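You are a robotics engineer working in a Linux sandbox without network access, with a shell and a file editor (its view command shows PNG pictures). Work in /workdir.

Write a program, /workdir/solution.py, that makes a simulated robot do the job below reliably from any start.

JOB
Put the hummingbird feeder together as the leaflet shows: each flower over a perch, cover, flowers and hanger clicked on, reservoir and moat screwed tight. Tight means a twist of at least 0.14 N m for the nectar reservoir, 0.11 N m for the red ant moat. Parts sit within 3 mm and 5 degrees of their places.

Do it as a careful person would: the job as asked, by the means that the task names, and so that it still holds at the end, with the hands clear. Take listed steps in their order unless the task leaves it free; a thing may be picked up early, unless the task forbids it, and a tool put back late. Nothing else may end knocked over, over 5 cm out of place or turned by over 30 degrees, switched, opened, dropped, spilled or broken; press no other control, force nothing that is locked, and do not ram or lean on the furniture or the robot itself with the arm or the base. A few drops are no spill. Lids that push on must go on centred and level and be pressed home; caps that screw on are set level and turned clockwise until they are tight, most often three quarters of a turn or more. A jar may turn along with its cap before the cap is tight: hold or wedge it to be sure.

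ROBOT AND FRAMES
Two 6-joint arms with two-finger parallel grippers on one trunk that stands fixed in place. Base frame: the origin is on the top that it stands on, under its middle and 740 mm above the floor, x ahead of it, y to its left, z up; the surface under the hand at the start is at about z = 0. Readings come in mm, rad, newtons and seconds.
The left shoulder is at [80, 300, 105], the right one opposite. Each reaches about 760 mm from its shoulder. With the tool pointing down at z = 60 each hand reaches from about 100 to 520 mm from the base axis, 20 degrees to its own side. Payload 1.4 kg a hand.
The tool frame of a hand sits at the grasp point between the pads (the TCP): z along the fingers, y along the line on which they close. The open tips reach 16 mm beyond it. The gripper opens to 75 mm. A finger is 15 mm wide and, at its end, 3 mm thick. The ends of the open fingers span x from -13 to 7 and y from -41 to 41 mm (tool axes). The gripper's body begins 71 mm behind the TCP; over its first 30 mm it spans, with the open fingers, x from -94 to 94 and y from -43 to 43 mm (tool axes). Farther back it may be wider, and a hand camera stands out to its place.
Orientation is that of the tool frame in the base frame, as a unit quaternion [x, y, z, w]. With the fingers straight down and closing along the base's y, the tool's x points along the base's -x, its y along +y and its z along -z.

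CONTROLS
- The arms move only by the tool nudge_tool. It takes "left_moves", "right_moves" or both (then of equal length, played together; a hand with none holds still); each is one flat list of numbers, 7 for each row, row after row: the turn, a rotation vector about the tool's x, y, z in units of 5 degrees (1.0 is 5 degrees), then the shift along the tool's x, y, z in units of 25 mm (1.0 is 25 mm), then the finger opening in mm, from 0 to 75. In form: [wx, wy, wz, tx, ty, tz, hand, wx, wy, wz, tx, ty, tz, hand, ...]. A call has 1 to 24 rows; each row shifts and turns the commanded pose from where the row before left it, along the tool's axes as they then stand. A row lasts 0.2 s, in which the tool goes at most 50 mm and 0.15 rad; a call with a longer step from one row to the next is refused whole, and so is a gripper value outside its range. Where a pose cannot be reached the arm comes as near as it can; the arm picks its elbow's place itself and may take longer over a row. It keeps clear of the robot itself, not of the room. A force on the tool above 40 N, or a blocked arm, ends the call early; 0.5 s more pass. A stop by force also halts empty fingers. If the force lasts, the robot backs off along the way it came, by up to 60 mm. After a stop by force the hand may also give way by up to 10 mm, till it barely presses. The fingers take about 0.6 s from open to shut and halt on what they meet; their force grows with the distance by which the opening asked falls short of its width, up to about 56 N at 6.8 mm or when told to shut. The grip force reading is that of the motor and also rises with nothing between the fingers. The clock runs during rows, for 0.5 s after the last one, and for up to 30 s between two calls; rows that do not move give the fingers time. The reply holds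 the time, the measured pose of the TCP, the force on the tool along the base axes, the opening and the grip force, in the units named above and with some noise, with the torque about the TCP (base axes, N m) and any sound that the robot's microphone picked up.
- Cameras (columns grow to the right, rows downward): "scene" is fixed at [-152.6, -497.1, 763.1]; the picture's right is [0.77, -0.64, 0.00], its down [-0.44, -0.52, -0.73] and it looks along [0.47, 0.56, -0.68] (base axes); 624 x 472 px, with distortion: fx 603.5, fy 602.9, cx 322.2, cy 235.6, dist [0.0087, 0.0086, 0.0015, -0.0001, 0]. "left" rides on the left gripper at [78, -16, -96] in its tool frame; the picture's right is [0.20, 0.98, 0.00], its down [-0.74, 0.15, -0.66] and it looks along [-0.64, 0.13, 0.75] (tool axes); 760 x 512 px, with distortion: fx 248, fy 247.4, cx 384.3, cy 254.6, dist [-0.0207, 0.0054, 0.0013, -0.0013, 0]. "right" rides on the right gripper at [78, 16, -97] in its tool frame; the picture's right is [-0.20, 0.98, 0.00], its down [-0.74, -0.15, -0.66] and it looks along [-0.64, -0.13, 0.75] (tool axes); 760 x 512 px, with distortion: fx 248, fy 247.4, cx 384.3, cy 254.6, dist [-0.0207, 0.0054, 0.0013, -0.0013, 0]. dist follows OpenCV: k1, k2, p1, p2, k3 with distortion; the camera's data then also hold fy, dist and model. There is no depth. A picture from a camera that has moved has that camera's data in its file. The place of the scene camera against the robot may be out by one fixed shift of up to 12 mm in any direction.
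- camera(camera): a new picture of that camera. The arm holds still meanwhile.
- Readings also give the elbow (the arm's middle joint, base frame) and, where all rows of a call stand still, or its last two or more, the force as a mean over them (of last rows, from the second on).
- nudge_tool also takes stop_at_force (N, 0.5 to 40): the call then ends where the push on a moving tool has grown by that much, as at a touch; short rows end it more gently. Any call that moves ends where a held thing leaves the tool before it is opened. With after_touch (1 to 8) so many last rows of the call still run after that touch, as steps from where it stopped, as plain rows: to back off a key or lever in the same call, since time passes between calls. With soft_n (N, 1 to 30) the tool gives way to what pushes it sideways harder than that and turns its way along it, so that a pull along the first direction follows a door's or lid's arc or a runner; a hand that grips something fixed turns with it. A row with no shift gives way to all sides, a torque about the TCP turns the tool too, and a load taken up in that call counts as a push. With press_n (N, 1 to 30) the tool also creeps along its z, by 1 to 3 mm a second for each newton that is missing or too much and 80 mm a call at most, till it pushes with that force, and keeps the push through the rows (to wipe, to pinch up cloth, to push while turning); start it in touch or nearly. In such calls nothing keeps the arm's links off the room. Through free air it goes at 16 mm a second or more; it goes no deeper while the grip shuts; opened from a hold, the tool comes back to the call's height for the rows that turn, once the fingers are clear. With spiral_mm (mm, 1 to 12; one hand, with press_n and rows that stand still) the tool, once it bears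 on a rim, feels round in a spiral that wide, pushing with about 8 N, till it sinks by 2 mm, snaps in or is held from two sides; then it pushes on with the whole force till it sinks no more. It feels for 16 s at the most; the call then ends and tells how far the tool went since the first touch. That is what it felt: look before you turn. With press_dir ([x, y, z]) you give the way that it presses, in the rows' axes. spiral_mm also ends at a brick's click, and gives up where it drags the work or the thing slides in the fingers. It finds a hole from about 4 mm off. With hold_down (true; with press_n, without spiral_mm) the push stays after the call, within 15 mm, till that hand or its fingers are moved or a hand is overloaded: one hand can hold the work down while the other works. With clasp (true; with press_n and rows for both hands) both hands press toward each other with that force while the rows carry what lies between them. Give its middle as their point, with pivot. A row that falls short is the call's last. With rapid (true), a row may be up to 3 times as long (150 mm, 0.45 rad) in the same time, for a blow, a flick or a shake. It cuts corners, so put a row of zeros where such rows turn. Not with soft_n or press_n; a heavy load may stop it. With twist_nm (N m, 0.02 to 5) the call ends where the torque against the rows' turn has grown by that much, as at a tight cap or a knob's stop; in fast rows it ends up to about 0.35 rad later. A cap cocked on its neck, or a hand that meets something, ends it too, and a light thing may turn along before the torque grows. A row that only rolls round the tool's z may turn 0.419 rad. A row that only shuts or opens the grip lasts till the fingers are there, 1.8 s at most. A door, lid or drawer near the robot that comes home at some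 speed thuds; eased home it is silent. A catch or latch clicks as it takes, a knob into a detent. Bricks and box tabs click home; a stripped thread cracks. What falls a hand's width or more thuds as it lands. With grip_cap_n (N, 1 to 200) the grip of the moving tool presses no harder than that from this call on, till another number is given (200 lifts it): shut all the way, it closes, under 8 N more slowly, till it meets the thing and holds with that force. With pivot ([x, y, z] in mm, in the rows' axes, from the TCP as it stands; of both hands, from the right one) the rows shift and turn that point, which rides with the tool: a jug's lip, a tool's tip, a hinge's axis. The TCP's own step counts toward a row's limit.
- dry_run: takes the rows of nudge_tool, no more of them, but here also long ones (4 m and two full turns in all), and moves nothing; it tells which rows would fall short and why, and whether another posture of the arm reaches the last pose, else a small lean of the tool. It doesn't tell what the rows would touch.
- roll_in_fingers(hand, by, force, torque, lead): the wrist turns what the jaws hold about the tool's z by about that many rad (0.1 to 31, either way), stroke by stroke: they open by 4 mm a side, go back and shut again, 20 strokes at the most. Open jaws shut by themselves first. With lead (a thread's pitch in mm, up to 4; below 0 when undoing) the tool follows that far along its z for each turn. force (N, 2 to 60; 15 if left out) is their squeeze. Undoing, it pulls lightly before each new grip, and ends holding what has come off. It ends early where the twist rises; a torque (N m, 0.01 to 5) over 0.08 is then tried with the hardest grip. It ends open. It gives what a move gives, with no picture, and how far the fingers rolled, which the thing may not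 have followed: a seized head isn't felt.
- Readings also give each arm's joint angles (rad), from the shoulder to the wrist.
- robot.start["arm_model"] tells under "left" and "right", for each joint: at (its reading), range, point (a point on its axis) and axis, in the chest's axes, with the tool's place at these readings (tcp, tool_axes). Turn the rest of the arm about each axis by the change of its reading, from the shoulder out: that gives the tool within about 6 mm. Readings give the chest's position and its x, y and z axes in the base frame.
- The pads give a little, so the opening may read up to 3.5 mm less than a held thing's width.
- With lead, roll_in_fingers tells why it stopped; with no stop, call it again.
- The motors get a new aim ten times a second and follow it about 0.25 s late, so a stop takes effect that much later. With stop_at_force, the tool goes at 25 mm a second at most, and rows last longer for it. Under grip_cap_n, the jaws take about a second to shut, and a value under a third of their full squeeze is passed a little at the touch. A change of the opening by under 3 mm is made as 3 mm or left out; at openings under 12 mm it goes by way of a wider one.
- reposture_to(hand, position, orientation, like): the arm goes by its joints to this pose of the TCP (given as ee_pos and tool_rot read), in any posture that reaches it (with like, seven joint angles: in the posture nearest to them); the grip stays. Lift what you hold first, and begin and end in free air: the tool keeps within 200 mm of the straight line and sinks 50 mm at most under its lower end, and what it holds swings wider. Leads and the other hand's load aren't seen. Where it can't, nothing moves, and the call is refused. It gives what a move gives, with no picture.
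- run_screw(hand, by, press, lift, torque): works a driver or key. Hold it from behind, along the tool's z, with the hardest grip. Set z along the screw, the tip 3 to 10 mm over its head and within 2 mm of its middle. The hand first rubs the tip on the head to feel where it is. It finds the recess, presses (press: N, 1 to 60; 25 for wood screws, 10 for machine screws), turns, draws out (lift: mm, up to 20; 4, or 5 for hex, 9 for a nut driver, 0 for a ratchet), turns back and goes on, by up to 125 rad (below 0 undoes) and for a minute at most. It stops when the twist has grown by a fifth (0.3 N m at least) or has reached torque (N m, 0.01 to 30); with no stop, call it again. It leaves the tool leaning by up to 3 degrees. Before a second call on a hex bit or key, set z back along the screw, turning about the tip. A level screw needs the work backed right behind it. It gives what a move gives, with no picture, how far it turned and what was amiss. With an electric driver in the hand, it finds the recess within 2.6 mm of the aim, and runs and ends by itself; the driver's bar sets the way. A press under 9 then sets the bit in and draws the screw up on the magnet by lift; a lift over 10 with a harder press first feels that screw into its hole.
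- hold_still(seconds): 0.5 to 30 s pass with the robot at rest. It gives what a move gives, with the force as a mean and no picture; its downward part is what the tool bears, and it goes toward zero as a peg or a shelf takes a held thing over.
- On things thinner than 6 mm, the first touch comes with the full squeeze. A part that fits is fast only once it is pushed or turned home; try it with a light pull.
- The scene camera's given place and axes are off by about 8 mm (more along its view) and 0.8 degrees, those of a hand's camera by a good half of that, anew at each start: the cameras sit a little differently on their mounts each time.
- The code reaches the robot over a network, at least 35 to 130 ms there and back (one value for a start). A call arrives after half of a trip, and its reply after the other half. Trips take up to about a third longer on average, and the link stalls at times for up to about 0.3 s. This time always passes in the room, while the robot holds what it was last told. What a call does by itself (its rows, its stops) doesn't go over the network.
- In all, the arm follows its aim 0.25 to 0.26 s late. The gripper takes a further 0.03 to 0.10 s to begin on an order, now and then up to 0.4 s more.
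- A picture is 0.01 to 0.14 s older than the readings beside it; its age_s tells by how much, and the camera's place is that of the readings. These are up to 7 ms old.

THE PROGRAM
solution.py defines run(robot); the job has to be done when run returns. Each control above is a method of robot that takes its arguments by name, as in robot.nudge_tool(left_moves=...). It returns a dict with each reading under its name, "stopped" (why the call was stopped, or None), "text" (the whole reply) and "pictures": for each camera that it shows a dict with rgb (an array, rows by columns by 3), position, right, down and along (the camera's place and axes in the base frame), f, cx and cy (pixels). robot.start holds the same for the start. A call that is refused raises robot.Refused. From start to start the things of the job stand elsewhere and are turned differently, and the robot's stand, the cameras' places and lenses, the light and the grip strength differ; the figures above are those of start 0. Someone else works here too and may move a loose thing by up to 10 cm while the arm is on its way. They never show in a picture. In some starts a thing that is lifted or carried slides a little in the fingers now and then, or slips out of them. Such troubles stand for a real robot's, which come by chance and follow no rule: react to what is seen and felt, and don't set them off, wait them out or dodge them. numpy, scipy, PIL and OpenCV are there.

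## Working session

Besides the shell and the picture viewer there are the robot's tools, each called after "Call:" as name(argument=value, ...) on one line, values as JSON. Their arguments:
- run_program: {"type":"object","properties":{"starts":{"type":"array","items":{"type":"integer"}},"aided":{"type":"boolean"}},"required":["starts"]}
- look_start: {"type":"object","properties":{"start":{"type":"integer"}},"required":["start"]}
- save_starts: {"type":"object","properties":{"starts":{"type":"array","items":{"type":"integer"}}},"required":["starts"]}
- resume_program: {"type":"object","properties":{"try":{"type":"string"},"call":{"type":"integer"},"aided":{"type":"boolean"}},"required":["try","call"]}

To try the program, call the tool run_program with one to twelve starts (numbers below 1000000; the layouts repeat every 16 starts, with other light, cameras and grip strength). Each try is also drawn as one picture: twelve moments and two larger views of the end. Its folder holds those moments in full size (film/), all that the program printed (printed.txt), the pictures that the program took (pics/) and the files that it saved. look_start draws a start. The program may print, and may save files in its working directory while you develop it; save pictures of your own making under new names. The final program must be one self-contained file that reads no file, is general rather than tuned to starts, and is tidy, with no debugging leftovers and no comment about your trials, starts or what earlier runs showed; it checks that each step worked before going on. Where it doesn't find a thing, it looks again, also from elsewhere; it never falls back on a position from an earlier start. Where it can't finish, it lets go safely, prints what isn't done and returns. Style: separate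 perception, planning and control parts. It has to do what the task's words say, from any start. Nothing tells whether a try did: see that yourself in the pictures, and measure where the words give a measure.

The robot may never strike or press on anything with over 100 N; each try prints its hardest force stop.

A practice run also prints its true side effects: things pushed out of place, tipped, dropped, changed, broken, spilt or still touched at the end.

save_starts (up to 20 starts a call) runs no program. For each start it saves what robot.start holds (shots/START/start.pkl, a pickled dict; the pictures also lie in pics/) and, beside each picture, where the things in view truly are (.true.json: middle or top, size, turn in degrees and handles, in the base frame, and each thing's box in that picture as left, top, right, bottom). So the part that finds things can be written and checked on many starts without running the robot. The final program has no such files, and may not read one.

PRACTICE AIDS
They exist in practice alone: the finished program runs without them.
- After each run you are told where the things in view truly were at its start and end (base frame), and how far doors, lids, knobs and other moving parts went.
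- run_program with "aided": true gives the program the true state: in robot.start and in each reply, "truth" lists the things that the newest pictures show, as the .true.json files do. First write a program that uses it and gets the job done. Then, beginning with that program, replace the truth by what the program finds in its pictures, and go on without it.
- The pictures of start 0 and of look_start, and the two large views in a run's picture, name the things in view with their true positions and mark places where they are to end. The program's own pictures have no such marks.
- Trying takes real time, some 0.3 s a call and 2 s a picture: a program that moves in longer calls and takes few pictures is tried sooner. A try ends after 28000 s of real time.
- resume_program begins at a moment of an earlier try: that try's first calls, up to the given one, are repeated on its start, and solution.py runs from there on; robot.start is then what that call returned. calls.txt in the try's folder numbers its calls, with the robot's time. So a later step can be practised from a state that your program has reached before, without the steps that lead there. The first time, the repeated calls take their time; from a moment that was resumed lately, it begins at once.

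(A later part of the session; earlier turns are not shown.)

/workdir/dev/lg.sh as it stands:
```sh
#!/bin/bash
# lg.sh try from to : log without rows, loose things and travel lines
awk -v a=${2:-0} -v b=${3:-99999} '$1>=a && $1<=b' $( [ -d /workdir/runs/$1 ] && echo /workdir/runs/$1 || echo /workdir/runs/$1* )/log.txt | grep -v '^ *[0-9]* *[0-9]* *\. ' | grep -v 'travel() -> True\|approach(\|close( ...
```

```bash
cd /workdir && cat src/80_task.py | tail -n +331
```

```text
        return self.world.feeder if step.host is BASIN else self.on_feeder(step.host)[0]

    def is_done(self, step):
        return sum(body.fast and not body.unsettled for body in self.on_feeder(step.kind)) == step.kind.count

    def advance(self, step):
        """Does the next thing that a step needs. Tells whether the step is done."""
        if POP in self.rig.sounds and self.world.is_covered():
            self.press_stack()
        if self.is_done(step):
            return True
        self.handler.free_hands(step.kind, self.keep_clear)
        body = self.in_hand() or next((body for body in self.on_feeder(step.kind) if body.unsettled or not body.fast),
                                      None)
        if body is None or body is self.in_hand() or body.unsettled and not self.examine(step, body):
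            candidates = [body] if body else self.scout.find(step.kind)
            seats, goals = self.goals_for(step)
            body = self.choose(candidates, goals)
            move = self.handler.bring(body, goals)
            body.attempts += 1
            self.put_on(step, body, move, seats[move.goal])
        elif step.lead and not body.fast:
            self.screw(step, body)
        elif not body.fast:
            self.press_again(step, body)
        return False

    def goals_for(self, step):
        """The step's free seats in the host's frame, and the same as goals for the planner."""
        taken = [body.pose[:3, 3] for body in self.on_feeder(step.kind) if not body.unsettled]
        seats = np.array([seat for seat in step.seats if all(norm(seat[:3, 3] - place) > 20 for place in taken)])
        costs = 0.0
        if step.kind is HANGER:
            seats = seats @ spin(BEARINGS)
            costs = press_costs(self.world, HANGER, self.host_of(step).world @ seats)
        return seats, Goals(raised(self.host_of(step).world @ seats, step.rest), costs, step.entry - step.rest + 16,
                            step.steepness * DEG, self.keep_clear)

    def choose(self, candidates, goals):
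        """The part that is easiest to bring."""
        def cost(body):
            move = Router(self.world, body, goals).pick(self.handler.failed_grasps)
            return move.cost if move else np.inf
        return min(candidates, key=cost) if len(candidates) > 1 else candidates[0]

    def tool_over(self, step, body, move, seat, height):
        """The tool pose at which the part in the hand is at a height over a seat."""
        pose = nearest_equivalent(self.host_of(step).world @ seat, move.tool @ body.pose, step.period)
        return raised(pose, height) @ inverse(body.pose)

    def line_up(self, step, body, move, seat, second_look):
        """Brings the part in the hand just over its seat, by what one camera or both show."""
        arm, host, cameras = self.arms[move.side], self.host_of(step), [move.side]
        self.rig.look(move.side)
        if second_look or not self.feeder_seen() or self.world.uncertainty(body, host) > 0.9:
            cameras += filter(None, [self.scout.look_at_part(body, sides=[other_side(move.side)])])
        for _ in range(3):
            tool, seated = (self.tool_over(step, body, move, seat, height) for height in (step.entry, step.rest))
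            if not alike(seated, move.tool, 20, 12 * DEG) or not is_clear(self.world, move.side, body, seated,
                                                                          arm.model.width):
                raise Setback(f"the {body.kind.name} or the feeder has shifted")
            if alike(raised(tool, 7), arm.tool, 3, 2.5 * DEG):
                return
            arm.hover(tool, body.pose[:3, 3], 7)
            for camera in cameras:
                self.rig.look(camera)

    def feeder_seen(self):
        return any(body.seen for body in self.world.bodies if body.root is self.world.feeder)

    def put_on(self, step, body, move, seat):
        """Lines the part in the hand up with its seat, lowers it, presses it if it can, and lets it go."""
        arm, tool_at = self.arms[move.side], partial(self.tool_over, step, body, move, seat)
        self.arms[other_side(move.side)].park()
        arm.travel_to(move.hover)
        for attempt in range(3):
            self.line_up(step, body, move, seat, attempt > 0 or step.kind.count == 1 and step.kind is not BAFFLE)
            self.rig.sounds.discard(SNAP)
            height = step.rest + arm.insert(tool_at(step.entry), body.pose[:3, 3], step.entry - step.rest)
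            if height >= step.engaged:
                self.world.jolt_feeder()
            if step.engaged <= height < step.entry + 3:
                if step.is_low:
                    arm.seek()
                    height = (arm.tool - tool_at(0))[Z, 3]
                elif attempt:
                    height = self.probe(step, arm, body, tool_at)
            if height < step.engaged:
                break
            arm.glide(tool_at(step.entry + 15), 30)
        else:
            body.attempts += 1
            raise Setback(f"the {body.kind.name} wouldn't go onto its seat")
        if step.kind is COVER:
            self.square_up(step, arm, tool_at)
        self.world.jolt_feeder()
        if step.push and arm.tool[Z, Z] < -np.cos(46 * DEG):
            self.press(step, arm, body, tool_at(step.rest), body.grip)
        height = 0 if body.fast else min(height, step.rest) if body.presses else height
        arm.ease(tool_at(height))
        body.unsettled = True
        body.anchor(self.host_of(step), tool_at(max(height, 0)) @ body.pose, JUST_LET_GO)
        self.handler.let_go(arm, body.grip.opening)

    def probe(self, step, arm, body, tool_at):
        """Tries the places round the expected one, lifting the part in between. Returns how high it ends."""
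        expected, height = body.pose, step.entry
        for offset in 1.3 * circle(6):
            body.pose = shift(offset @ arm.tool[:2, :3]) @ expected
            arm.hover(tool_at(step.entry), body.pose[:3, 3], 7)
            height = step.rest + arm.insert(tool_at(step.entry), body.pose[:3, 3], step.entry - step.rest)
            if height < step.engaged:
                return height
        body.pose = expected
        return height

    def square_up(self, step, arm, tool_at):
        """Checks how the cover is turned as it rests on the basin, since it won't turn once it has clicked."""
        for _ in range(3):
            self.rig.look(arm.side)
            if abs(heading(tool_at(0) @ inverse(arm.tool))) < 1.3 * DEG:
                return
            arm.ease(tool_at(step.rest + 2))
            arm.lower(tool_at(step.rest))

    def press(self, step, arm, body, tool, grip):
        """Presses harder and harder, until the part has clicked or a limit is reached that rises from try to try."""
        for force in np.arange(5, min(step.push + 6 * body.presses, HARDEST_PRESS) + 1, 3):
            if not (step.clicks and SNAP in self.rig.sounds):
                arm.bear(force, tool, grip.point)
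        body.fast, body.presses = step.clicks and SNAP in self.rig.sounds, body.presses + 1

    def misfit(self, step, body):
        """The seat that a part on the feeder is nearest to, and how far it is from it: sideways, up and round."""
        seat = nearest_equivalent(step.seat_of(body), body.pose, step.period)
        misfit = inverse(seat) @ body.pose
        return seat, norm(misfit[:2, 3]), misfit[Z, 3], heading(misfit)

    def examine(self, step, body):
        """Measures a part that was let go on the feeder, again if it seems amiss. Tells whether it is on a seat."""
        tried = []
        for looks_left in (2, 1, 0):
            seat, sideways, height, turn = self.misfit(step, body)
            astray = not body.fast and (sideways > 2.5 or height > step.engaged)
            home = height < 2.4 and abs(turn) < 3 * DEG
            if not looks_left or body.seen and not astray and (home or step.clicks or step.lead):
                break
            if not self.scout.make_out(body, tried) and body.absent:
                self.world.forget(body)
                raise Setback(f"the {body.kind.name} is no longer on the feeder")
        if step.lead:
            body.fast &= height < max(2, step.lead)
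        elif step.clicks:
            body.fast |= body.presses > 2 and height < step.rest / 2
        else:
            body.fast = home
        if astray or not body.fast and body.presses > 2:
            self.world.fallen.add(body.kind)
            return False
        pose, deviations = raised(seat, 0 if body.fast else max(height, 0)) @ spin(turn), SEATED * (3 - 2 * body.fast)
        body.unsettled = False
        body.constrain(pose, 3 * SEATED)
        body.anchor(body.parent, body.parent.world @ pose, deviations)
        return True

    def grasp_on_top(self, body, move):
        """Brings the open fingers round a part on the feeder. Returns the tool pose."""
        if move is None:
            raise Setback(f"no way to get at the {body.kind.name} from above")
        hover = way_out(Room(self.world, move.side, other_parked=True), move.tool, move.grip.opening, 40)
        return self.handler.approach(body, move, hover)

    def press_again(self, step, body):
        """Takes a part that sits on its seat from above, sets it straight and presses it home."""
        move, grip = plan_press(self.world, body), TOP_GRIPS[body.kind]
        tool = self.grasp_on_top(body, move)
        arm = self.arms[move.side]
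        arm.close(grip)
        turn = heading(inverse(body.pose) @ nearest_equivalent(step.seat_of(body), body.pose, step.period))
        tool = turned(tool, turn, body.world[:3, 3])
        self.rig.sounds.discard(SNAP)
        self.world.jolt_feeder()
        arm.ease(tool)
        self.press(step, arm, body, tool, grip)
        arm.ease(raised(tool, -step.rest * body.fast))
        body.unsettled = True
        body.anchor(body.parent, body.world @ spin(turn), JUST_LET_GO)
        self.handler.let_go(arm, grip.opening)

    def press_stack(self):
        """Presses the cover and all that is on it home again, after something has popped up."""
        self.handler.free_hands(None, self.keep_clear)
        top = max((body for kind in (COVER, RESERVOIR, MOAT, HANGER) for body in self.on_feeder(kind)),
                  key=lambda body: body.middle[Z])
        move, grip = plan_press(self.world, top), TOP_GRIPS[top.kind]
        tool = self.grasp_on_top(top, move)
        arm = self.arms[move.side]
        arm.close(grip)
        for force in np.arange(5, HARDEST_PRESS + 1, 3):
            arm.bear(force, tool, grip.point)
        self.rig.sounds.discard(POP)
        arm.bear(0, tool, grip.point)
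        self.handler.let_go(arm, grip.opening)

    def screw(self, step, body):
        """Turns a part clockwise, stroke by stroke, until it is tight.

        The hand presses the feeder onto the table, whose friction then holds it against the twist.
        """
        (centre, radius), = self.keep_clear
        for thing in filter(is_loose, list(self.world.bodies)):
            if norm(apply(thing.world, thing.kind.shape.vertices)[:, :2] - centre[:2]).min() < radius - 8:
                self.handler.stow(thing, self.keep_clear)
        (move, arc), grip = plan_stroke(self.world, body), TOP_GRIPS[body.kind]
        tool = self.grasp_on_top(body, move)
        arm, grasp, point = self.arms[move.side], inverse(body.world) @ tool, grip.point
        parts, snug = int(np.ceil(arc / (35 * DEG))), False
        for _ in range(int((step.rest / step.lead + 2) * 2 * np.pi / arc) + 1):
            arm.close(grip)
            axis, swept, along = body.world[:3, 3], 0, 0
            arm.bear(4, tool, point)
            while swept < arc - 1e-6 and not body.fast:
                arm.bear(7 if snug else 4, turned(tool, -swept, axis), point, -arc / parts, 0 if snug else step.lead)
                body.fast = snug and arm.twist > TIGHT_TWIST
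                swept, along = swept + arc / parts, along + arc / parts * (snug + (arm.twist > SNUG_TWIST)) / 2
                snug = arm.twist > SNUG_TWIST
            arm.bear(0, turned(tool, -swept, axis), point)
            self.note_stroke(step, body, swept - along, along)
            if body.fast:
                body.unsettled = True
                body.anchor(body.parent, body.world, JUST_LET_GO)
                self.handler.let_go(arm, grip.opening)
                self.scout.look_at_part(body)
                return
            arm.open(grip.opening)
            self.rig.look(move.side)
            tool = nearest_equivalent(body.world, tool @ inverse(grasp), 0) @ grasp
            arm.swing(tool, swept, body.world[:3, 3])
            arm.settle(tool, point, 2.5)
        raise Setback(f"the {body.kind.name} doesn't get tight")

    def note_stroke(self, step, body, screwed, along):
        """Expects the part to have gone down its thread, and the feeder to have turned along."""
        sunk = min(screwed * step.lead / (2 * np.pi), max(body.pose[Z, 3] - step.seat[Z], 0))
        body.anchor(body.parent, raised(body.world, -sunk), 2 * SEATED)
        feeder = self.world.feeder
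        feeder.anchor(None, feeder.world @ spin(-along), ON_TABLE + [0, 0, 0.03 + min(along, 0.2), 3, 3, 0])

    def review(self):
        """Measures once more how the perches stand, since only friction holds them."""
        step = next(step for step in STEPS if step.kind is PERCH)
        if not self.reviewed:
            self.reviewed = True
            for body in self.on_feeder(PERCH):
                body.unsettled, body.seen = True, False
                body.anchor(body.parent, body.world, SEATED + [0, 0, 0.06, 0, 0, 1])
        return self.advance(step)


def run(robot):
    Job(robot).run()
```

Call:
resume_program(try="072_start93", call=377, aided=true)

```text
start 93: the program ran to its end; ended at 1501 s after 312 calls; force stops 0; side effects: none; picture: runs/081_start93/film.png
truly, at the start (base frame, mm): feeder basin middle [351.0, 46.0, 13.0], turned -96.0 degrees; white baffle ring middle [187.0, 245.0, 9.0], turned 24.0 degrees; green perch middle [476.0, 120.0, 10.0], turned -170.0 degrees; green perch middle [220.0, 429.0, 10.0], turned 88.0 degrees; green perch middle [508.0, -215.0, 10.0], turned -65.0 degrees; green perch middle [405.0, -208.0, 10.0], turned 65.0 degrees; feeder cover middle [440.0, 310.0, 15.0], turned -70.0 degrees; yellow flower port middle [342.0, -85.0, 11.0], turned 112.0 degrees; yellow flower port middle [316.0, -289.0, 11.0], turned 104.0 degrees; yellow flower port middle [147.0, 34.0, 11.0], turned -170.0 degrees; yellow flower port middle [449.0, -324.0, 11.0], turned 2.0 degrees; nectar reservoir middle [192.0, -160.0, 29.0], turned -46.0 degrees; red ant moat middle [649.0, -223.0, 20.0], turned 108.0 degrees; hanger middle [284.0, 181.0, 8.0], turned -145.0 degrees; drying block middle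 [460.0, -100.0, 13.0], turned -90.0 degrees; leaflet middle [646.0, 58.0, 133.0], turned -91.0 degrees
truly, at the end (base frame, mm): feeder basin middle [307.0, 26.0, 13.0], turned -176.0 degrees; green perch middle [381.0, -38.0, 14.0], turned -41.0 degrees; green perch middle [233.0, 89.0, 14.0], turned 139.0 degrees; green perch middle [371.0, 100.0, 14.0], turned 49.0 degrees; green perch middle [244.0, -48.0, 14.0], turned -131.0 degrees; feeder cover middle [307.0, 26.0, 34.0], turned -176.0 degrees; yellow flower port middle [275.0, -11.0, 41.0], turned 128.0 degrees; yellow flower port middle [270.0, 58.0, 42.0], turned 9.0 degrees; yellow flower port middle [344.0, -6.0, 41.0], turned 33.0 degrees; yellow flower port middle [339.0, 63.0, 41.0], turned -4.0 degrees; nectar reservoir middle [307.0, 26.0, 107.0], turned 118.0 degrees; red ant moat middle [307.0, 26.0, 189.0], turned 83.0 degrees; hanger middle [307.0, 26.0, 229.0], turned -18.0 degrees; drying block middle [460.0, -100.0, 13.0], turned -90.0 degrees
[687] The feeder is put together. 
calls 689 pics 52 clock 1501 real 570 cpu 66
```

Call:
run_program(starts=[104,105,106,107,108,109,110,111,112,113], aided=true)

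```text
start 104: the program ran to its end; ended at 1481 s after 701 calls; force stops 0; side effects: none; picture: runs/082_start104/film.png
truly, at the start (base frame, mm): feeder basin middle [261.0, 261.0, 13.0], turned -114.0 degrees; white baffle ring middle [382.0, 425.0, 9.0], turned 151.0 degrees; green perch middle [536.0, 602.0, 10.0], turned 76.0 degrees; green perch middle [422.0, 607.0, 10.0], turned 164.0 degrees; green perch middle [403.0, 291.0, 10.0], turned 40.0 degrees; feeder cover middle [124.0, 636.0, 15.0], turned 14.0 degrees; yellow flower port middle [375.0, -170.0, 11.0], turned 170.0 degrees; yellow flower port middle [183.0, -93.0, 11.0], turned -161.0 degrees; yellow flower port middle [529.0, 4.0, 11.0], turned 170.0 degrees; nectar reservoir middle [389.0, 70.0, 29.0], turned 168.0 degrees; red ant moat middle [608.0, 7.0, 20.0], turned -57.0 degrees; hanger middle [486.0, 296.0, 8.0], turned 125.0 degrees; drying block middle [478.0, 126.0, 13.0], turned -80.0 degrees; leaflet middle [664.0, 270.0, 133.0], turned -90.0 degrees
truly, at the end (base frame, mm): feeder basin middle [267.0, -13.0, 13.0], turned 161.0 degrees; green perch middle [354.0, 30.0, 14.0], turned 26.0 degrees; green perch middle [310.0, -100.0, 14.0], turned -64.0 degrees; green perch middle [224.0, 75.0, 14.0], turned 116.0 degrees; feeder cover middle [267.0, -13.0, 34.0], turned -109.0 degrees; yellow flower port middle [245.0, 31.0, 41.0], turned 50.0 degrees; yellow flower port middle [288.0, -57.0, 41.0], turned 110.0 degrees; yellow flower port middle [223.0, -34.0, 42.0], turned -18.0 degrees; yellow flower port middle [311.0, 9.0, 43.0], turned 57.0 degrees; nectar reservoir middle [267.0, -13.0, 107.0], turned -55.0 degrees; red ant moat middle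 [267.0, -13.0, 189.0], turned -55.0 degrees; hanger middle [267.0, -13.0, 229.0], turned 76.0 degrees; drying block middle [478.0, 126.0, 13.0], turned -80.0 degrees; leaflet middle [664.0, 270.0, 133.0], turned -90.0 degrees
[698] The feeder is put together. 
calls 701 pics 137 clock 1481 real 1512 cpu 197

start 105: the program ran to its end; ended at 1594 s after 720 calls; force stops 0; side effects: none; picture: runs/082_start105/film.png
truly, at the start (base frame, mm): feeder basin middle [350.0, 70.0, 13.0], turned -90.0 degrees; white baffle ring middle [348.0, 521.0, 9.0], turned 178.0 degrees; green perch middle [177.0, 113.0, 10.0], turned -166.0 degrees; green perch middle [496.0, 301.0, 10.0], turned -30.0 degrees; green perch middle [107.0, -53.0, 10.0], turned 43.0 degrees; green perch middle [379.0, -227.0, 10.0], turned -69.0 degrees; feeder cover middle [236.0, 318.0, 15.0], turned 58.0 degrees; yellow flower port middle [278.0, -163.0, 11.0], turned -86.0 degrees; yellow flower port middle [453.0, 176.0, 11.0], turned 81.0 degrees; yellow flower port middle [514.0, 107.0, 11.0], turned -37.0 degrees; yellow flower port middle [203.0, -1.0, 11.0], turned -108.0 degrees; nectar reservoir middle [321.0, -82.0, 29.0], turned 82.0 degrees; red ant moat middle [541.0, -280.0, 20.0], turned 37.0 degrees; hanger middle [620.0, 431.0, 8.0], turned 54.0 degrees; drying block middle [439.0, -98.0, 13.0], turned -87.0 degrees; leaflet middle [664.0, 70.0, 133.0], turned -90.0 degrees
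truly, at the end (base frame, mm): feeder basin middle [233.0, 21.0, 13.0], turned -24.0 degrees; green perch middle [324.0, 56.0, 14.0], turned 21.0 degrees; green perch middle [268.0, -70.0, 14.0], turned -69.0 degrees; green perch middle [198.0, 112.0, 14.0], turned 111.0 degrees; green perch middle [142.0, -14.0, 14.0], turned -159.0 degrees; feeder cover middle [233.0, 21.0, 34.0], turned 155.0 degrees; yellow flower port middle [187.0, 4.0, 41.0], turned -165.0 degrees; yellow flower port middle [279.0, 38.0, 42.0], turned -28.0 degrees; yellow flower port middle [250.0, -25.0, 41.0], turned -94.0 degrees; yellow flower port middle [216.0, 67.0, 42.0], turned 159.0 degrees; nectar reservoir middle [233.0, 21.0, 107.0], turned 75.0 degrees; red ant moat middle [233.0, 21.0, 189.0], turned 1.0 degrees; hanger middle [233.0, 21.0, 229.0], turned -152.0 degrees; drying block middle [439.0, -98.0, 13.0], turned -87.0 degrees
[662] the hanger isn't where it was. [718] The feeder is put together. 
calls 720 pics 143 clock 1594 real 1639 cpu 241

start 106: the program ran to its end; ended at 1527 s after 705 calls; force stops 0; side effects: none; picture: runs/082_start106/film.png
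truly, at the start (base frame, mm): feeder basin middle [240.0, 62.0, 13.0], turned 75.0 degrees; white baffle ring middle [218.0, 221.0, 9.0], turned -111.0 degrees; green perch middle [231.0, 385.0, 10.0], turned 123.0 degrees; green perch middle [35.0, 125.0, 10.0], turned -9.0 degrees; green perch middle [99.0, 50.0, 10.0], turned 2.0 degrees; green perch middle [508.0, -284.0, 10.0], turned -134.0 degrees; feeder cover middle [414.0, 318.0, 15.0], turned -1.0 degrees; yellow flower port middle [406.0, -5.0, 11.0], turned -14.0 degrees; yellow flower port middle [325.0, -392.0, 11.0], turned 78.0 degrees; yellow flower port middle [227.0, -83.0, 11.0], turned -159.0 degrees; yellow flower port middle [189.0, -332.0, 11.0], turned -126.0 degrees; nectar reservoir middle [460.0, 110.0, 29.0], turned 167.0 degrees; red ant moat middle [297.0, -271.0, 20.0], turned -36.0 degrees; hanger middle [284.0, -166.0, 8.0], turned 142.0 degrees; drying block middle [410.0, -150.0, 13.0], turned -90.0 degrees; leaflet middle [614.0, 20.0, 133.0], turned -90.0 degrees
truly, at the end (base frame, mm): feeder basin middle [290.0, 36.0, 13.0], turned 9.0 degrees; green perch middle [348.0, 115.0, 14.0], turned 54.0 degrees; green perch middle [369.0, -22.0, 14.0], turned -36.0 degrees; green perch middle [232.0, -43.0, 14.0], turned -126.0 degrees; green perch middle [211.0, 93.0, 14.0], turned 144.0 degrees; feeder cover middle [290.0, 36.0, 34.0], turned 8.0 degrees; yellow flower port middle [261.0, -3.0, 41.0], turned 118.0 degrees; yellow flower port middle [319.0, 75.0, 41.0], turned -85.0 degrees; yellow flower port middle [329.0, 7.0, 41.0], turned 171.0 degrees; yellow flower port middle [251.0, 65.0, 42.0], turned -2.0 degrees; nectar reservoir middle [290.0, 36.0, 107.0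], turned 108.0 degrees; red ant moat middle [290.0, 36.0, 189.0], turned 79.0 degrees; hanger middle [290.0, 36.0, 229.0], turned -151.0 degrees; drying block middle [410.0, -150.0, 13.0], turned -90.0 degrees
[703] The feeder is put together. 
calls 705 pics 137 clock 1527 real 1626 cpu 228

start 107: the program ran to its end; ended at 1734 s after 780 calls; force stops 0; side effects: none; picture: runs/082_start107/film.png
truly, at the start (base frame, mm): feeder basin middle [369.0, 10.0, 13.0], turned -28.0 degrees; white baffle ring middle [136.0, -48.0, 9.0], turned -1.0 degrees; green perch middle [292.0, -274.0, 10.0], turned -11.0 degrees; green perch middle [195.0, 101.0, 10.0], turned 140.0 degrees; green perch middle [397.0, -372.0, 10.0], turned -35.0 degrees; feeder cover middle [310.0, 235.0, 15.0], turned -127.0 degrees; yellow flower port middle [238.0, -95.0, 11.0], turned 41.0 degrees; yellow flower port middle [400.0, -250.0, 11.0], turned -39.0 degrees; yellow flower port middle [760.0, -203.0, 11.0], turned -137.0 degrees; yellow flower port middle [558.0, -518.0, 11.0], turned -69.0 degrees; nectar reservoir middle [541.0, -329.0, 29.0], turned -169.0 degrees; red ant moat middle [731.0, -283.0, 20.0], turned 36.0 degrees; hanger middle [416.0, -154.0, 8.0], turned -40.0 degrees; drying block middle [608.0, -170.0, 13.0], turned -45.0 degrees; leaflet middle [631.0, 87.0, 133.0], turned -46.0 degrees
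truly, at the end (base frame, mm): feeder basin middle [334.0, 48.0, 13.0], turned 167.0 degrees; white baffle ring middle [334.0, 47.0, 13.0], turned -57.0 degrees; green perch middle [252.0, -5.0, 14.0], turned -148.0 degrees; green perch middle [387.0, -34.0, 14.0], turned -58.0 degrees; green perch middle [281.0, 130.0, 14.0], turned 122.0 degrees; green perch middle [416.0, 101.0, 14.0], turned 32.0 degrees; feeder cover middle [334.0, 48.0, 34.0], turned -13.0 degrees; yellow flower port middle [375.0, 74.0, 42.0], turned 86.0 degrees; yellow flower port middle [293.0, 22.0, 41.0], turned 45.0 degrees; yellow flower port middle [360.0, 7.0, 42.0], turned 35.0 degrees; yellow flower port middle [308.0, 89.0, 41.0], turned -70.0 degrees; nectar reservoir middle [334.0, 48.0, 107.0], turned 176.0 degrees; red ant moat middle [334.0, 48.0, 189.0], turned -168.0 degrees; hanger middle [334.0, 48.0, 229.0], turned 75.0 degrees; drying block middle [608.0, -170.0, 13.0], turned -45.0 degrees; leaflet middle [631.0, 87.0, 133.0], turned -46.0 degrees
[416] no flower in sight. [778] The feeder is put together. 
calls 780 pics 159 clock 1734 real 1765 cpu 297

start 108: the program ran to its end; ended at 1492 s after 669 calls; force stops 0; side effects: none; picture: runs/082_start108/film.png
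truly, at the start (base frame, mm): feeder basin middle [425.0, -122.0, 13.0], turned -86.0 degrees; white baffle ring middle [173.0, 80.0, 9.0], turned -18.0 degrees; green perch middle [182.0, -45.0, 10.0], turned 74.0 degrees; green perch middle [225.0, 292.0, 10.0], turned -60.0 degrees; green perch middle [142.0, -346.0, 10.0], turned -75.0 degrees; green perch middle [342.0, -545.0, 10.0], turned 38.0 degrees; feeder cover middle [403.0, 150.0, 15.0], turned -58.0 degrees; yellow flower port middle [299.0, -223.0, 11.0], turned -8.0 degrees; yellow flower port middle [272.0, -332.0, 11.0], turned -93.0 degrees; yellow flower port middle [241.0, -255.0, 11.0], turned -164.0 degrees; yellow flower port middle [208.0, -360.0, 11.0], turned -136.0 degrees; nectar reservoir middle [415.0, -357.0, 29.0], turned -115.0 degrees; red ant moat middle [601.0, -412.0, 20.0], turned 47.0 degrees; hanger middle [244.0, -150.0, 8.0], turned 7.0 degrees; drying block middle [394.0, -274.0, 13.0], turned -116.0 degrees; leaflet middle [664.0, -130.0, 133.0], turned -90.0 degrees
truly, at the end (base frame, mm): feeder basin middle [305.0, -9.0, 13.0], turned 172.0 degrees; green perch middle [228.0, -69.0, 14.0], turned -143.0 degrees; green perch middle [246.0, 68.0, 14.0], turned 127.0 degrees; green perch middle [365.0, -86.0, 14.0], turned -53.0 degrees; green perch middle [383.0, 50.0, 14.0], turned 37.0 degrees; feeder cover middle [305.0, -9.0, 34.0], turned 172.0 degrees; yellow flower port middle [276.0, 30.0, 41.0], turned -77.0 degrees; yellow flower port middle [266.0, -39.0, 41.0], turned -8.0 degrees; yellow flower port middle [344.0, 21.0, 41.0], turned 69.0 degrees; yellow flower port middle [335.0, -48.0, 41.0], turned 35.0 degrees; nectar reservoir middle [305.0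, -9.0, 107.0], turned -161.0 degrees; red ant moat middle [305.0, -9.0, 189.0], turned 18.0 degrees; hanger middle [306.0, -9.0, 229.0], turned -148.0 degrees; drying block middle [394.0, -274.0, 13.0], turned -116.0 degrees; leaflet middle [664.0, -130.0, 133.0], turned -90.0 degrees
[51] the baffle lies otherwise than was thought. [667] The feeder is put together. 
calls 669 pics 129 clock 1492 real 1581 cpu 227

start 109: the program ran to its end; ended at 1563 s after 691 calls; force stops 0; side effects: none; picture: runs/082_start109/film.png
truly, at the start (base frame, mm): feeder basin middle [351.0, 46.0, 13.0], turned -96.0 degrees; white baffle ring middle [187.0, 245.0, 9.0], turned 24.0 degrees; green perch middle [476.0, 120.0, 10.0], turned -170.0 degrees; green perch middle [220.0, 429.0, 10.0], turned 88.0 degrees; green perch middle [508.0, -215.0, 10.0], turned -65.0 degrees; green perch middle [405.0, -208.0, 10.0], turned 65.0 degrees; feeder cover middle [440.0, 310.0, 15.0], turned -70.0 degrees; yellow flower port middle [342.0, -85.0, 11.0], turned 112.0 degrees; yellow flower port middle [316.0, -289.0, 11.0], turned 104.0 degrees; yellow flower port middle [147.0, 34.0, 11.0], turned -170.0 degrees; yellow flower port middle [449.0, -324.0, 11.0], turned 2.0 degrees; nectar reservoir middle [192.0, -160.0, 29.0], turned -46.0 degrees; red ant moat middle [649.0, -223.0, 20.0], turned 108.0 degrees; hanger middle [284.0, 181.0, 8.0], turned -145.0 degrees; drying block middle [460.0, -100.0, 13.0], turned -90.0 degrees; leaflet middle [646.0, 58.0, 133.0], turned -91.0 degrees
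truly, at the end (base frame, mm): feeder basin middle [301.0, 42.0, 13.0], turned -170.0 degrees; green perch middle [382.0, -13.0, 14.0], turned -35.0 degrees; green perch middle [220.0, 97.0, 14.0], turned 145.0 degrees; green perch middle [356.0, 122.0, 14.0], turned 55.0 degrees; green perch middle [246.0, -39.0, 14.0], turned -125.0 degrees; feeder cover middle [301.0, 42.0, 34.0], turned 10.0 degrees; yellow flower port middle [273.0, 1.0, 42.0], turned -97.0 degrees; yellow flower port middle [261.0, 70.0, 41.0], turned 55.0 degrees; yellow flower port middle [341.0, 14.0, 42.0], turned -79.0 degrees; yellow flower port middle [329.0, 82.0, 41.0], turned 153.0 degrees; nectar reservoir middle [301.0, 42.0, 107.0], turned 110.0 degrees; red ant moat middle [301.0, 42.0, 189.0], turned 108.0 degrees; hanger middle [301.0, 41.0, 229.0], turned 77.0 degrees; drying block middle [460.0, -100.0, 13.0], turned -90.0 degrees
[204] the perch lies otherwise than was thought. [629] the hanger didn't show plainly. [688] The feeder is put together. 
calls 691 pics 139 clock 1563 real 1558 cpu 245

start 110: the program ran to its end; ended at 1700 s after 797 calls; force stops 0; side effects: none; picture: runs/082_start110/film.png
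truly, at the start (base frame, mm): feeder basin middle [376.0, -42.0, 13.0], turned -1.0 degrees; white baffle ring middle [260.0, -197.0, 9.0], turned 39.0 degrees; green perch middle [-29.0, 109.0, 10.0], turned 82.0 degrees; green perch middle [47.0, -90.0, 10.0], turned 147.0 degrees; green perch middle [494.0, -397.0, 10.0], turned 95.0 degrees; green perch middle [314.0, -360.0, 10.0], turned 16.0 degrees; feeder cover middle [189.0, 161.0, 15.0], turned 88.0 degrees; yellow flower port middle [613.0, -383.0, 11.0], turned 22.0 degrees; yellow flower port middle [702.0, -351.0, 11.0], turned 72.0 degrees; yellow flower port middle [350.0, -235.0, 11.0], turned -177.0 degrees; yellow flower port middle [667.0, -245.0, 11.0], turned -138.0 degrees; nectar reservoir middle [368.0, -428.0, 29.0], turned 63.0 degrees; red ant moat middle [729.0, -177.0, 20.0], turned 24.0 degrees; hanger middle [198.0, -109.0, 8.0], turned -123.0 degrees; drying block middle [537.0, -170.0, 13.0], turned -45.0 degrees; leaflet middle [561.0, 95.0, 133.0], turned -45.0 degrees
truly, at the end (base frame, mm): feeder basin middle [295.0, 15.0, 13.0], turned 67.0 degrees; green perch middle [258.0, 106.0, 14.0], turned 112.0 degrees; green perch middle [332.0, -75.0, 14.0], turned -68.0 degrees; green perch middle [205.0, -22.0, 14.0], turned -158.0 degrees; green perch middle [386.0, 52.0, 14.0], turned 22.0 degrees; feeder cover middle [295.0, 15.0, 34.0], turned -113.0 degrees; yellow flower port middle [341.0, 34.0, 42.0], turned 105.0 degrees; yellow flower port middle [314.0, -30.0, 42.0], turned -24.0 degrees; yellow flower port middle [250.0, -3.0, 41.0], turned -136.0 degrees; yellow flower port middle [277.0, 61.0, 41.0], turned 35.0 degrees; nectar reservoir middle [295.0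, 15.0, 107.0], turned 44.0 degrees; red ant moat middle [295.0, 15.0, 189.0], turned -47.0 degrees; hanger middle [295.0, 15.0, 229.0], turned -161.0 degrees; drying block middle [537.0, -170.0, 13.0], turned -45.0 degrees; leaflet middle [561.0, 95.0, 133.0], turned -45.0 degrees
[794] The feeder is put together. 
calls 797 pics 163 clock 1700 real 1774 cpu 284

start 111: the program ran to its end; ended at 1624 s after 696 calls; force stops 0; side effects: none; picture: runs/082_start111/film.png
truly, at the start (base frame, mm): feeder basin middle [267.0, 96.0, 13.0], turned -41.0 degrees; white baffle ring middle [407.0, 454.0, 9.0], turned 14.0 degrees; green perch middle [142.0, 341.0, 10.0], turned -167.0 degrees; green perch middle [212.0, 365.0, 10.0], turned -64.0 degrees; green perch middle [209.0, -238.0, 10.0], turned 158.0 degrees; green perch middle [476.0, -274.0, 10.0], turned -180.0 degrees; feeder cover middle [455.0, 310.0, 15.0], turned -96.0 degrees; yellow flower port middle [471.0, -192.0, 11.0], turned -86.0 degrees; yellow flower port middle [448.0, 193.0, 11.0], turned -119.0 degrees; yellow flower port middle [315.0, -58.0, 11.0], turned 120.0 degrees; yellow flower port middle [203.0, -53.0, 11.0], turned -64.0 degrees; nectar reservoir middle [259.0, -147.0, 29.0], turned 78.0 degrees; red ant moat middle [345.0, -352.0, 20.0], turned 105.0 degrees; hanger middle [238.0, 256.0, 8.0], turned -84.0 degrees; drying block middle [460.0, -100.0, 13.0], turned -90.0 degrees; leaflet middle [668.0, 62.0, 133.0], turned -90.0 degrees
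truly, at the end (base frame, mm): feeder basin middle [294.0, 62.0, 13.0], turned -87.0 degrees; green perch middle [359.0, 136.0, 14.0], turned 48.0 degrees; green perch middle [221.0, 127.0, 14.0], turned 138.0 degrees; green perch middle [367.0, -2.0, 14.0], turned -42.0 degrees; feeder cover middle [294.0, 62.0, 34.0], turned 93.0 degrees; yellow flower port middle [258.0, 95.0, 41.0], turned -47.0 degrees; yellow flower port middle [327.0, 99.0, 42.0], turned 127.0 degrees; yellow flower port middle [330.0, 30.0, 41.0], turned 50.0 degrees; nectar reservoir middle [294.0, 62.0, 107.0], turned -3.0 degrees; red ant moat middle [294.0, 62.0, 189.0], turned 163.0 degrees; hanger middle [294.0, 62.0, 229.0], turned 90.0 degrees; drying block middle [460.0, -100.0, 13.0], turned -90.0 degrees
[693] The feeder is put together. 
calls 696 pics 134 clock 1624 real 1719 cpu 271

start 112: the program ran to its end; ended at 1663 s after 749 calls; force stops 0; side effects: none; picture: runs/082_start112/film.png
truly, at the start (base frame, mm): feeder basin middle [250.0, 21.0, 13.0], turned -64.0 degrees; white baffle ring middle [422.0, 457.0, 9.0], turned -120.0 degrees; green perch middle [169.0, 316.0, 10.0], turned 160.0 degrees; green perch middle [328.0, 389.0, 10.0], turned 97.0 degrees; green perch middle [349.0, -336.0, 10.0], turned 141.0 degrees; green perch middle [431.0, 35.0, 10.0], turned -166.0 degrees; feeder cover middle [364.0, 266.0, 15.0], turned -87.0 degrees; yellow flower port middle [219.0, 187.0, 11.0], turned -86.0 degrees; yellow flower port middle [216.0, -201.0, 11.0], turned -122.0 degrees; yellow flower port middle [419.0, 105.0, 11.0], turned -137.0 degrees; yellow flower port middle [360.0, -244.0, 11.0], turned -26.0 degrees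; nectar reservoir middle [155.0, -69.0, 29.0], turned -58.0 degrees; red ant moat middle [445.0, -286.0, 20.0], turned -120.0 degrees; hanger middle [447.0, -42.0, 8.0], turned 2.0 degrees; drying block middle [410.0, -150.0, 13.0], turned -90.0 degrees; leaflet middle [614.0, 20.0, 133.0], turned -90.0 degrees
truly, at the end (base frame, mm): feeder basin middle [251.0, 14.0, 13.0], turned 75.0 degrees; white baffle ring middle [252.0, 13.0, 13.0], turned 47.0 degrees; green perch middle [301.0, -70.0, 14.0], turned -60.0 degrees; green perch middle [202.0, 98.0, 14.0], turned 120.0 degrees; green perch middle [336.0, 63.0, 14.0], turned 30.0 degrees; green perch middle [167.0, -36.0, 14.0], turned -150.0 degrees; feeder cover middle [251.0, 14.0, 34.0], turned 75.0 degrees; yellow flower port middle [276.0, -29.0, 41.0], turned -8.0 degrees; yellow flower port middle [294.0, 38.0, 41.0], turned 11.0 degrees; yellow flower port middle [227.0, 56.0, 41.0], turned -123.0 degrees; yellow flower port middle [209.0, -11.0, 41.0], turned -160.0 degrees; nectar reservoir middle [251.0, 14.0, 107.0], turned -140.0 degrees; red ant moat middle [251.0, 14.0, 189.0], turned -89.0 degrees; hanger middle [252.0, 14.0, 229.0], turned -156.0 degrees; drying block middle [410.0, -150.0, 13.0], turned -90.0 degrees
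[47] the basin lies otherwise than was thought. [675] the right arm fell short. [677] the right arm fell short. [678] the right arm fell short. [747] The feeder is put together. 
calls 749 pics 149 clock 1662 real 1727 cpu 261

start 113: the program ran to its end; ended at 1541 s after 697 calls; force stops 0; side effects: none; picture: runs/082_start113/film.png
truly, at the start (base frame, mm): feeder basin middle [371.0, 39.0, 13.0], turned 85.0 degrees; white baffle ring middle [202.0, 350.0, 9.0], turned 52.0 degrees; green perch middle [262.0, 474.0, 10.0], turned 130.0 degrees; green perch middle [197.0, 209.0, 10.0], turned -141.0 degrees; green perch middle [276.0, -252.0, 10.0], turned -179.0 degrees; green perch middle [293.0, -110.0, 10.0], turned 149.0 degrees; feeder cover middle [357.0, 274.0, 15.0], turned 6.0 degrees; yellow flower port middle [423.0, 160.0, 11.0], turned -155.0 degrees; yellow flower port middle [115.0, -177.0, 11.0], turned 41.0 degrees; yellow flower port middle [471.0, -306.0, 11.0], turned 128.0 degrees; yellow flower port middle [231.0, 132.0, 11.0], turned 110.0 degrees; nectar reservoir middle [402.0, -343.0, 28.0], turned -103.0 degrees; red ant moat middle [481.0, -220.0, 20.0], turned -100.0 degrees; hanger middle [483.0, 250.0, 8.0], turned -97.0 degrees; drying block middle [460.0, -100.0, 13.0], turned -90.0 degrees; leaflet middle [664.0, 70.0, 133.0], turned -90.0 degrees
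truly, at the end (base frame, mm): feeder basin middle [321.0, 58.0, 13.0], turned -53.0 degrees; green perch middle [418.0, 44.0, 14.0], turned -8.0 degrees; green perch middle [308.0, -38.0, 14.0], turned -98.0 degrees; green perch middle [335.0, 155.0, 14.0], turned 82.0 degrees; green perch middle [225.0, 72.0, 14.0], turned 172.0 degrees; feeder cover middle [321.0, 58.0, 34.0], turned -143.0 degrees; yellow flower port middle [315.0, 10.0, 41.0], turned -130.0 degrees; yellow flower port middle [370.0, 52.0, 41.0], turned -179.0 degrees; yellow flower port middle [273.0, 65.0, 41.0], turned 54.0 degrees; yellow flower port middle [328.0, 107.0, 41.0], turned -174.0 degrees; nectar reservoir middle [321.0, 58.0, 107.0], turned -48.0 degrees; red ant moat middle [321.0, 58.0, 189.0], turned -172.0 degrees; hanger middle [321.0, 58.0, 229.0], turned -15.0 degrees; drying block middle [460.0, -100.0, 13.0], turned -90.0 degrees
[696] The feeder is put together. 
calls 697 pics 137 clock 1541 real 1561 cpu 206
```

```bash
cd /workdir; cp build/core.py dev/versions/082_core.py; cat dev/final.py | head -40; for s in 104 105 106 107 108 109 110 111 112 113; do python3 dev/final.py 082_start$s; done 2>&1 | cut -c1-260
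```

```text
"""last known true state of the assembled feeder for aided tries"""
import sys;sys.path.insert(0,'/workdir/dev')
from post import *
for d in sorted(sum([glob.glob(f'/workdir/runs/{a}*') for a in sys.argv[1:]],[])):
    if not os.path.exists(d+'/tape.pkl'): continue
    t=os.path.basename(d);c=calls(t);trs=[c[n][2].get('truth') for n in sorted(c) if c[n][0]=='camera' and c[n][2].get('truth')]
    if not trs: continue
    out={}
    for tr in trs[-14:]:
        g={}
        for x in tr: g.setdefault(x['name'],[]).append(x)
        ref=(g.get('feeder basin') or g.get('feeder cover') or [None])[0]
        if not ref: continue
        for name,xs in g.items():
            if 'leaf' in name or 'block' in name: continue
            if len(xs)>=len(out.get(name,[])):
                out[name]=[(round(float(norm(np.array(x['centre'][:2])-ref['centre'][:2]))),int(x['centre'][2]),int(x['tilt']))+((int((x['yaw']-ref['yaw']+45*('perch' in name)+45)%90-45),) if 'perch' in name or 'cover' in name else ()) for x in xs]
    print(t,' '.join(f"{k.split()[-2 if 'flower' in k else -1][:3]}:"+'|'.join(','.join(map(str,v)) for v in vs) for k,vs in sorted(out.items())))
082_start104 bas:0,13,0 cov:0,34,0,0 per:98,14,3,0|97,14,3,0|97,14,3,0|98,14,3,0 han:0,229,0 res:0,107,0 moa:0,189,0 rin:0,13,0 flo:49,41,0|49,41,0|49,42,0|49,43,1
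082_start105 bas:0,13,0 cov:0,34,0,-1 per:97,14,3,0|97,14,3,0|97,14,3,0|97,14,3,0 han:0,229,0 res:0,107,0 moa:0,189,0 rin:1,13,0 flo:49,41,0|49,42,0|49,41,0|49,42,0
082_start106 bas:0,13,0 cov:0,34,0,-1 per:98,14,3,0|98,14,3,0|98,14,3,0|97,14,3,0 han:0,229,0 res:0,107,0 moa:0,189,0 rin:0,13,0 flo:49,41,0|49,41,0|49,41,0|49,42,1
082_start107 bas:0,13,0 cov:0,34,0,0 per:98,14,3,0|98,14,3,0|98,14,3,0|98,14,3,0 han:0,229,0 res:0,107,0 moa:0,189,0 rin:1,13,0 flo:49,42,0|49,41,0|49,42,1|49,41,1
082_start108 bas:0,13,0 cov:0,34,0,0 per:98,14,3,0|97,14,3,0|98,14,3,0|98,14,3,0 han:1,229,0 res:0,107,0 moa:0,189,0 rin:1,13,0 flo:49,41,0|49,41,0|49,41,0|49,41,1
082_start109 bas:0,13,0 cov:0,34,0,0 per:98,14,3,0|98,14,3,0|97,14,3,0|98,14,3,0 han:1,229,0 res:0,107,0 moa:0,189,0 rin:1,13,0 flo:50,42,0|49,41,0|49,42,0|49,41,0
082_start110 bas:0,13,0 cov:0,34,0,0 per:98,14,3,0|97,14,3,0|97,14,3,0|98,14,3,0 han:0,229,0 res:0,107,0 moa:0,189,0 rin:0,13,0 flo:50,42,0|49,42,0|48,41,0|49,41,0
082_start111 bas:0,13,0 cov:0,34,0,0 per:98,14,3,0|98,14,3,0|97,14,3,0|97,14,3,0 han:0,229,0 res:0,107,0 moa:0,189,0 rin:0,13,0 flo:49,42,1|49,41,0|50,42,0|48,41,0
082_start112 bas:0,13,0 cov:0,34,0,0 per:98,14,3,0|97,14,3,0|98,14,3,0|98,14,3,0 han:1,229,0 res:0,107,0 moa:0,189,0 rin:1,13,0 flo:50,41,0|49,41,0|48,41,0|49,41,0
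082_start113 bas:0,13,0 cov:0,34,0,0 per:98,14,3,0|97,14,3,0|98,14,3,0|97,14,3,0 han:0,229,0 res:0,107,0 moa:0,189,0 rin:0,13,0 flo:48,41,0|49,41,0|49,41,0|49,41,0
```

```bash
cd /workdir && bash dev/lg.sh 082_start112 664 690 | cut -c1-220
```

```text
665 LOOK right hanH[-1.2 1.2 -0.4] 
665 put_on(hanger hanger@[456 -45 51] [right tilt84 at[251 11 214] c2.2 b[] g3])
668 LOOK right hanH[-1.7 0.5 -1 ] 
671 LOOK left hanH[-0 1.1 -1.5] 
673 LOOK right hanH[-1.5 1 -0.8] 
674 LOOK left hanH[-1.2 0.8 -0.7] 
675 SETBACK the right arm fell short
675 PRINT Trying again: the right arm fell short.
675 == CK a hanger
675 put_on(hanger hanger@[261 29 247] [right tilt84 at[264 0 214] c2.3 b[] g11])
677 SETBACK the right arm fell short
677 PRINT Trying again: the right arm fell short.
677 == CK a hanger
677 stow(hanger@[291 24 252])
677 set_down(hanger@[291 24 252] [right tilt17 at[217 -173 23] c0.1 b[] g2])
678 SETBACK the right arm fell short
678 PRINT Trying again: the right arm fell short.
678 == CK a hanger
678 stow(hanger@[318 -21 300])
678 set_down(hanger@[318 -21 300] [right tilt17 at[217 -173 23] c0.1 b[] g2])
680 LOOK right hanH[-0.7 0.7 0.5] 
687 LOOK right 
687 pick() -> [right tilt33 at[220 -174 21] c1.5 b[] gNone] 
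689 LOOK right 
```

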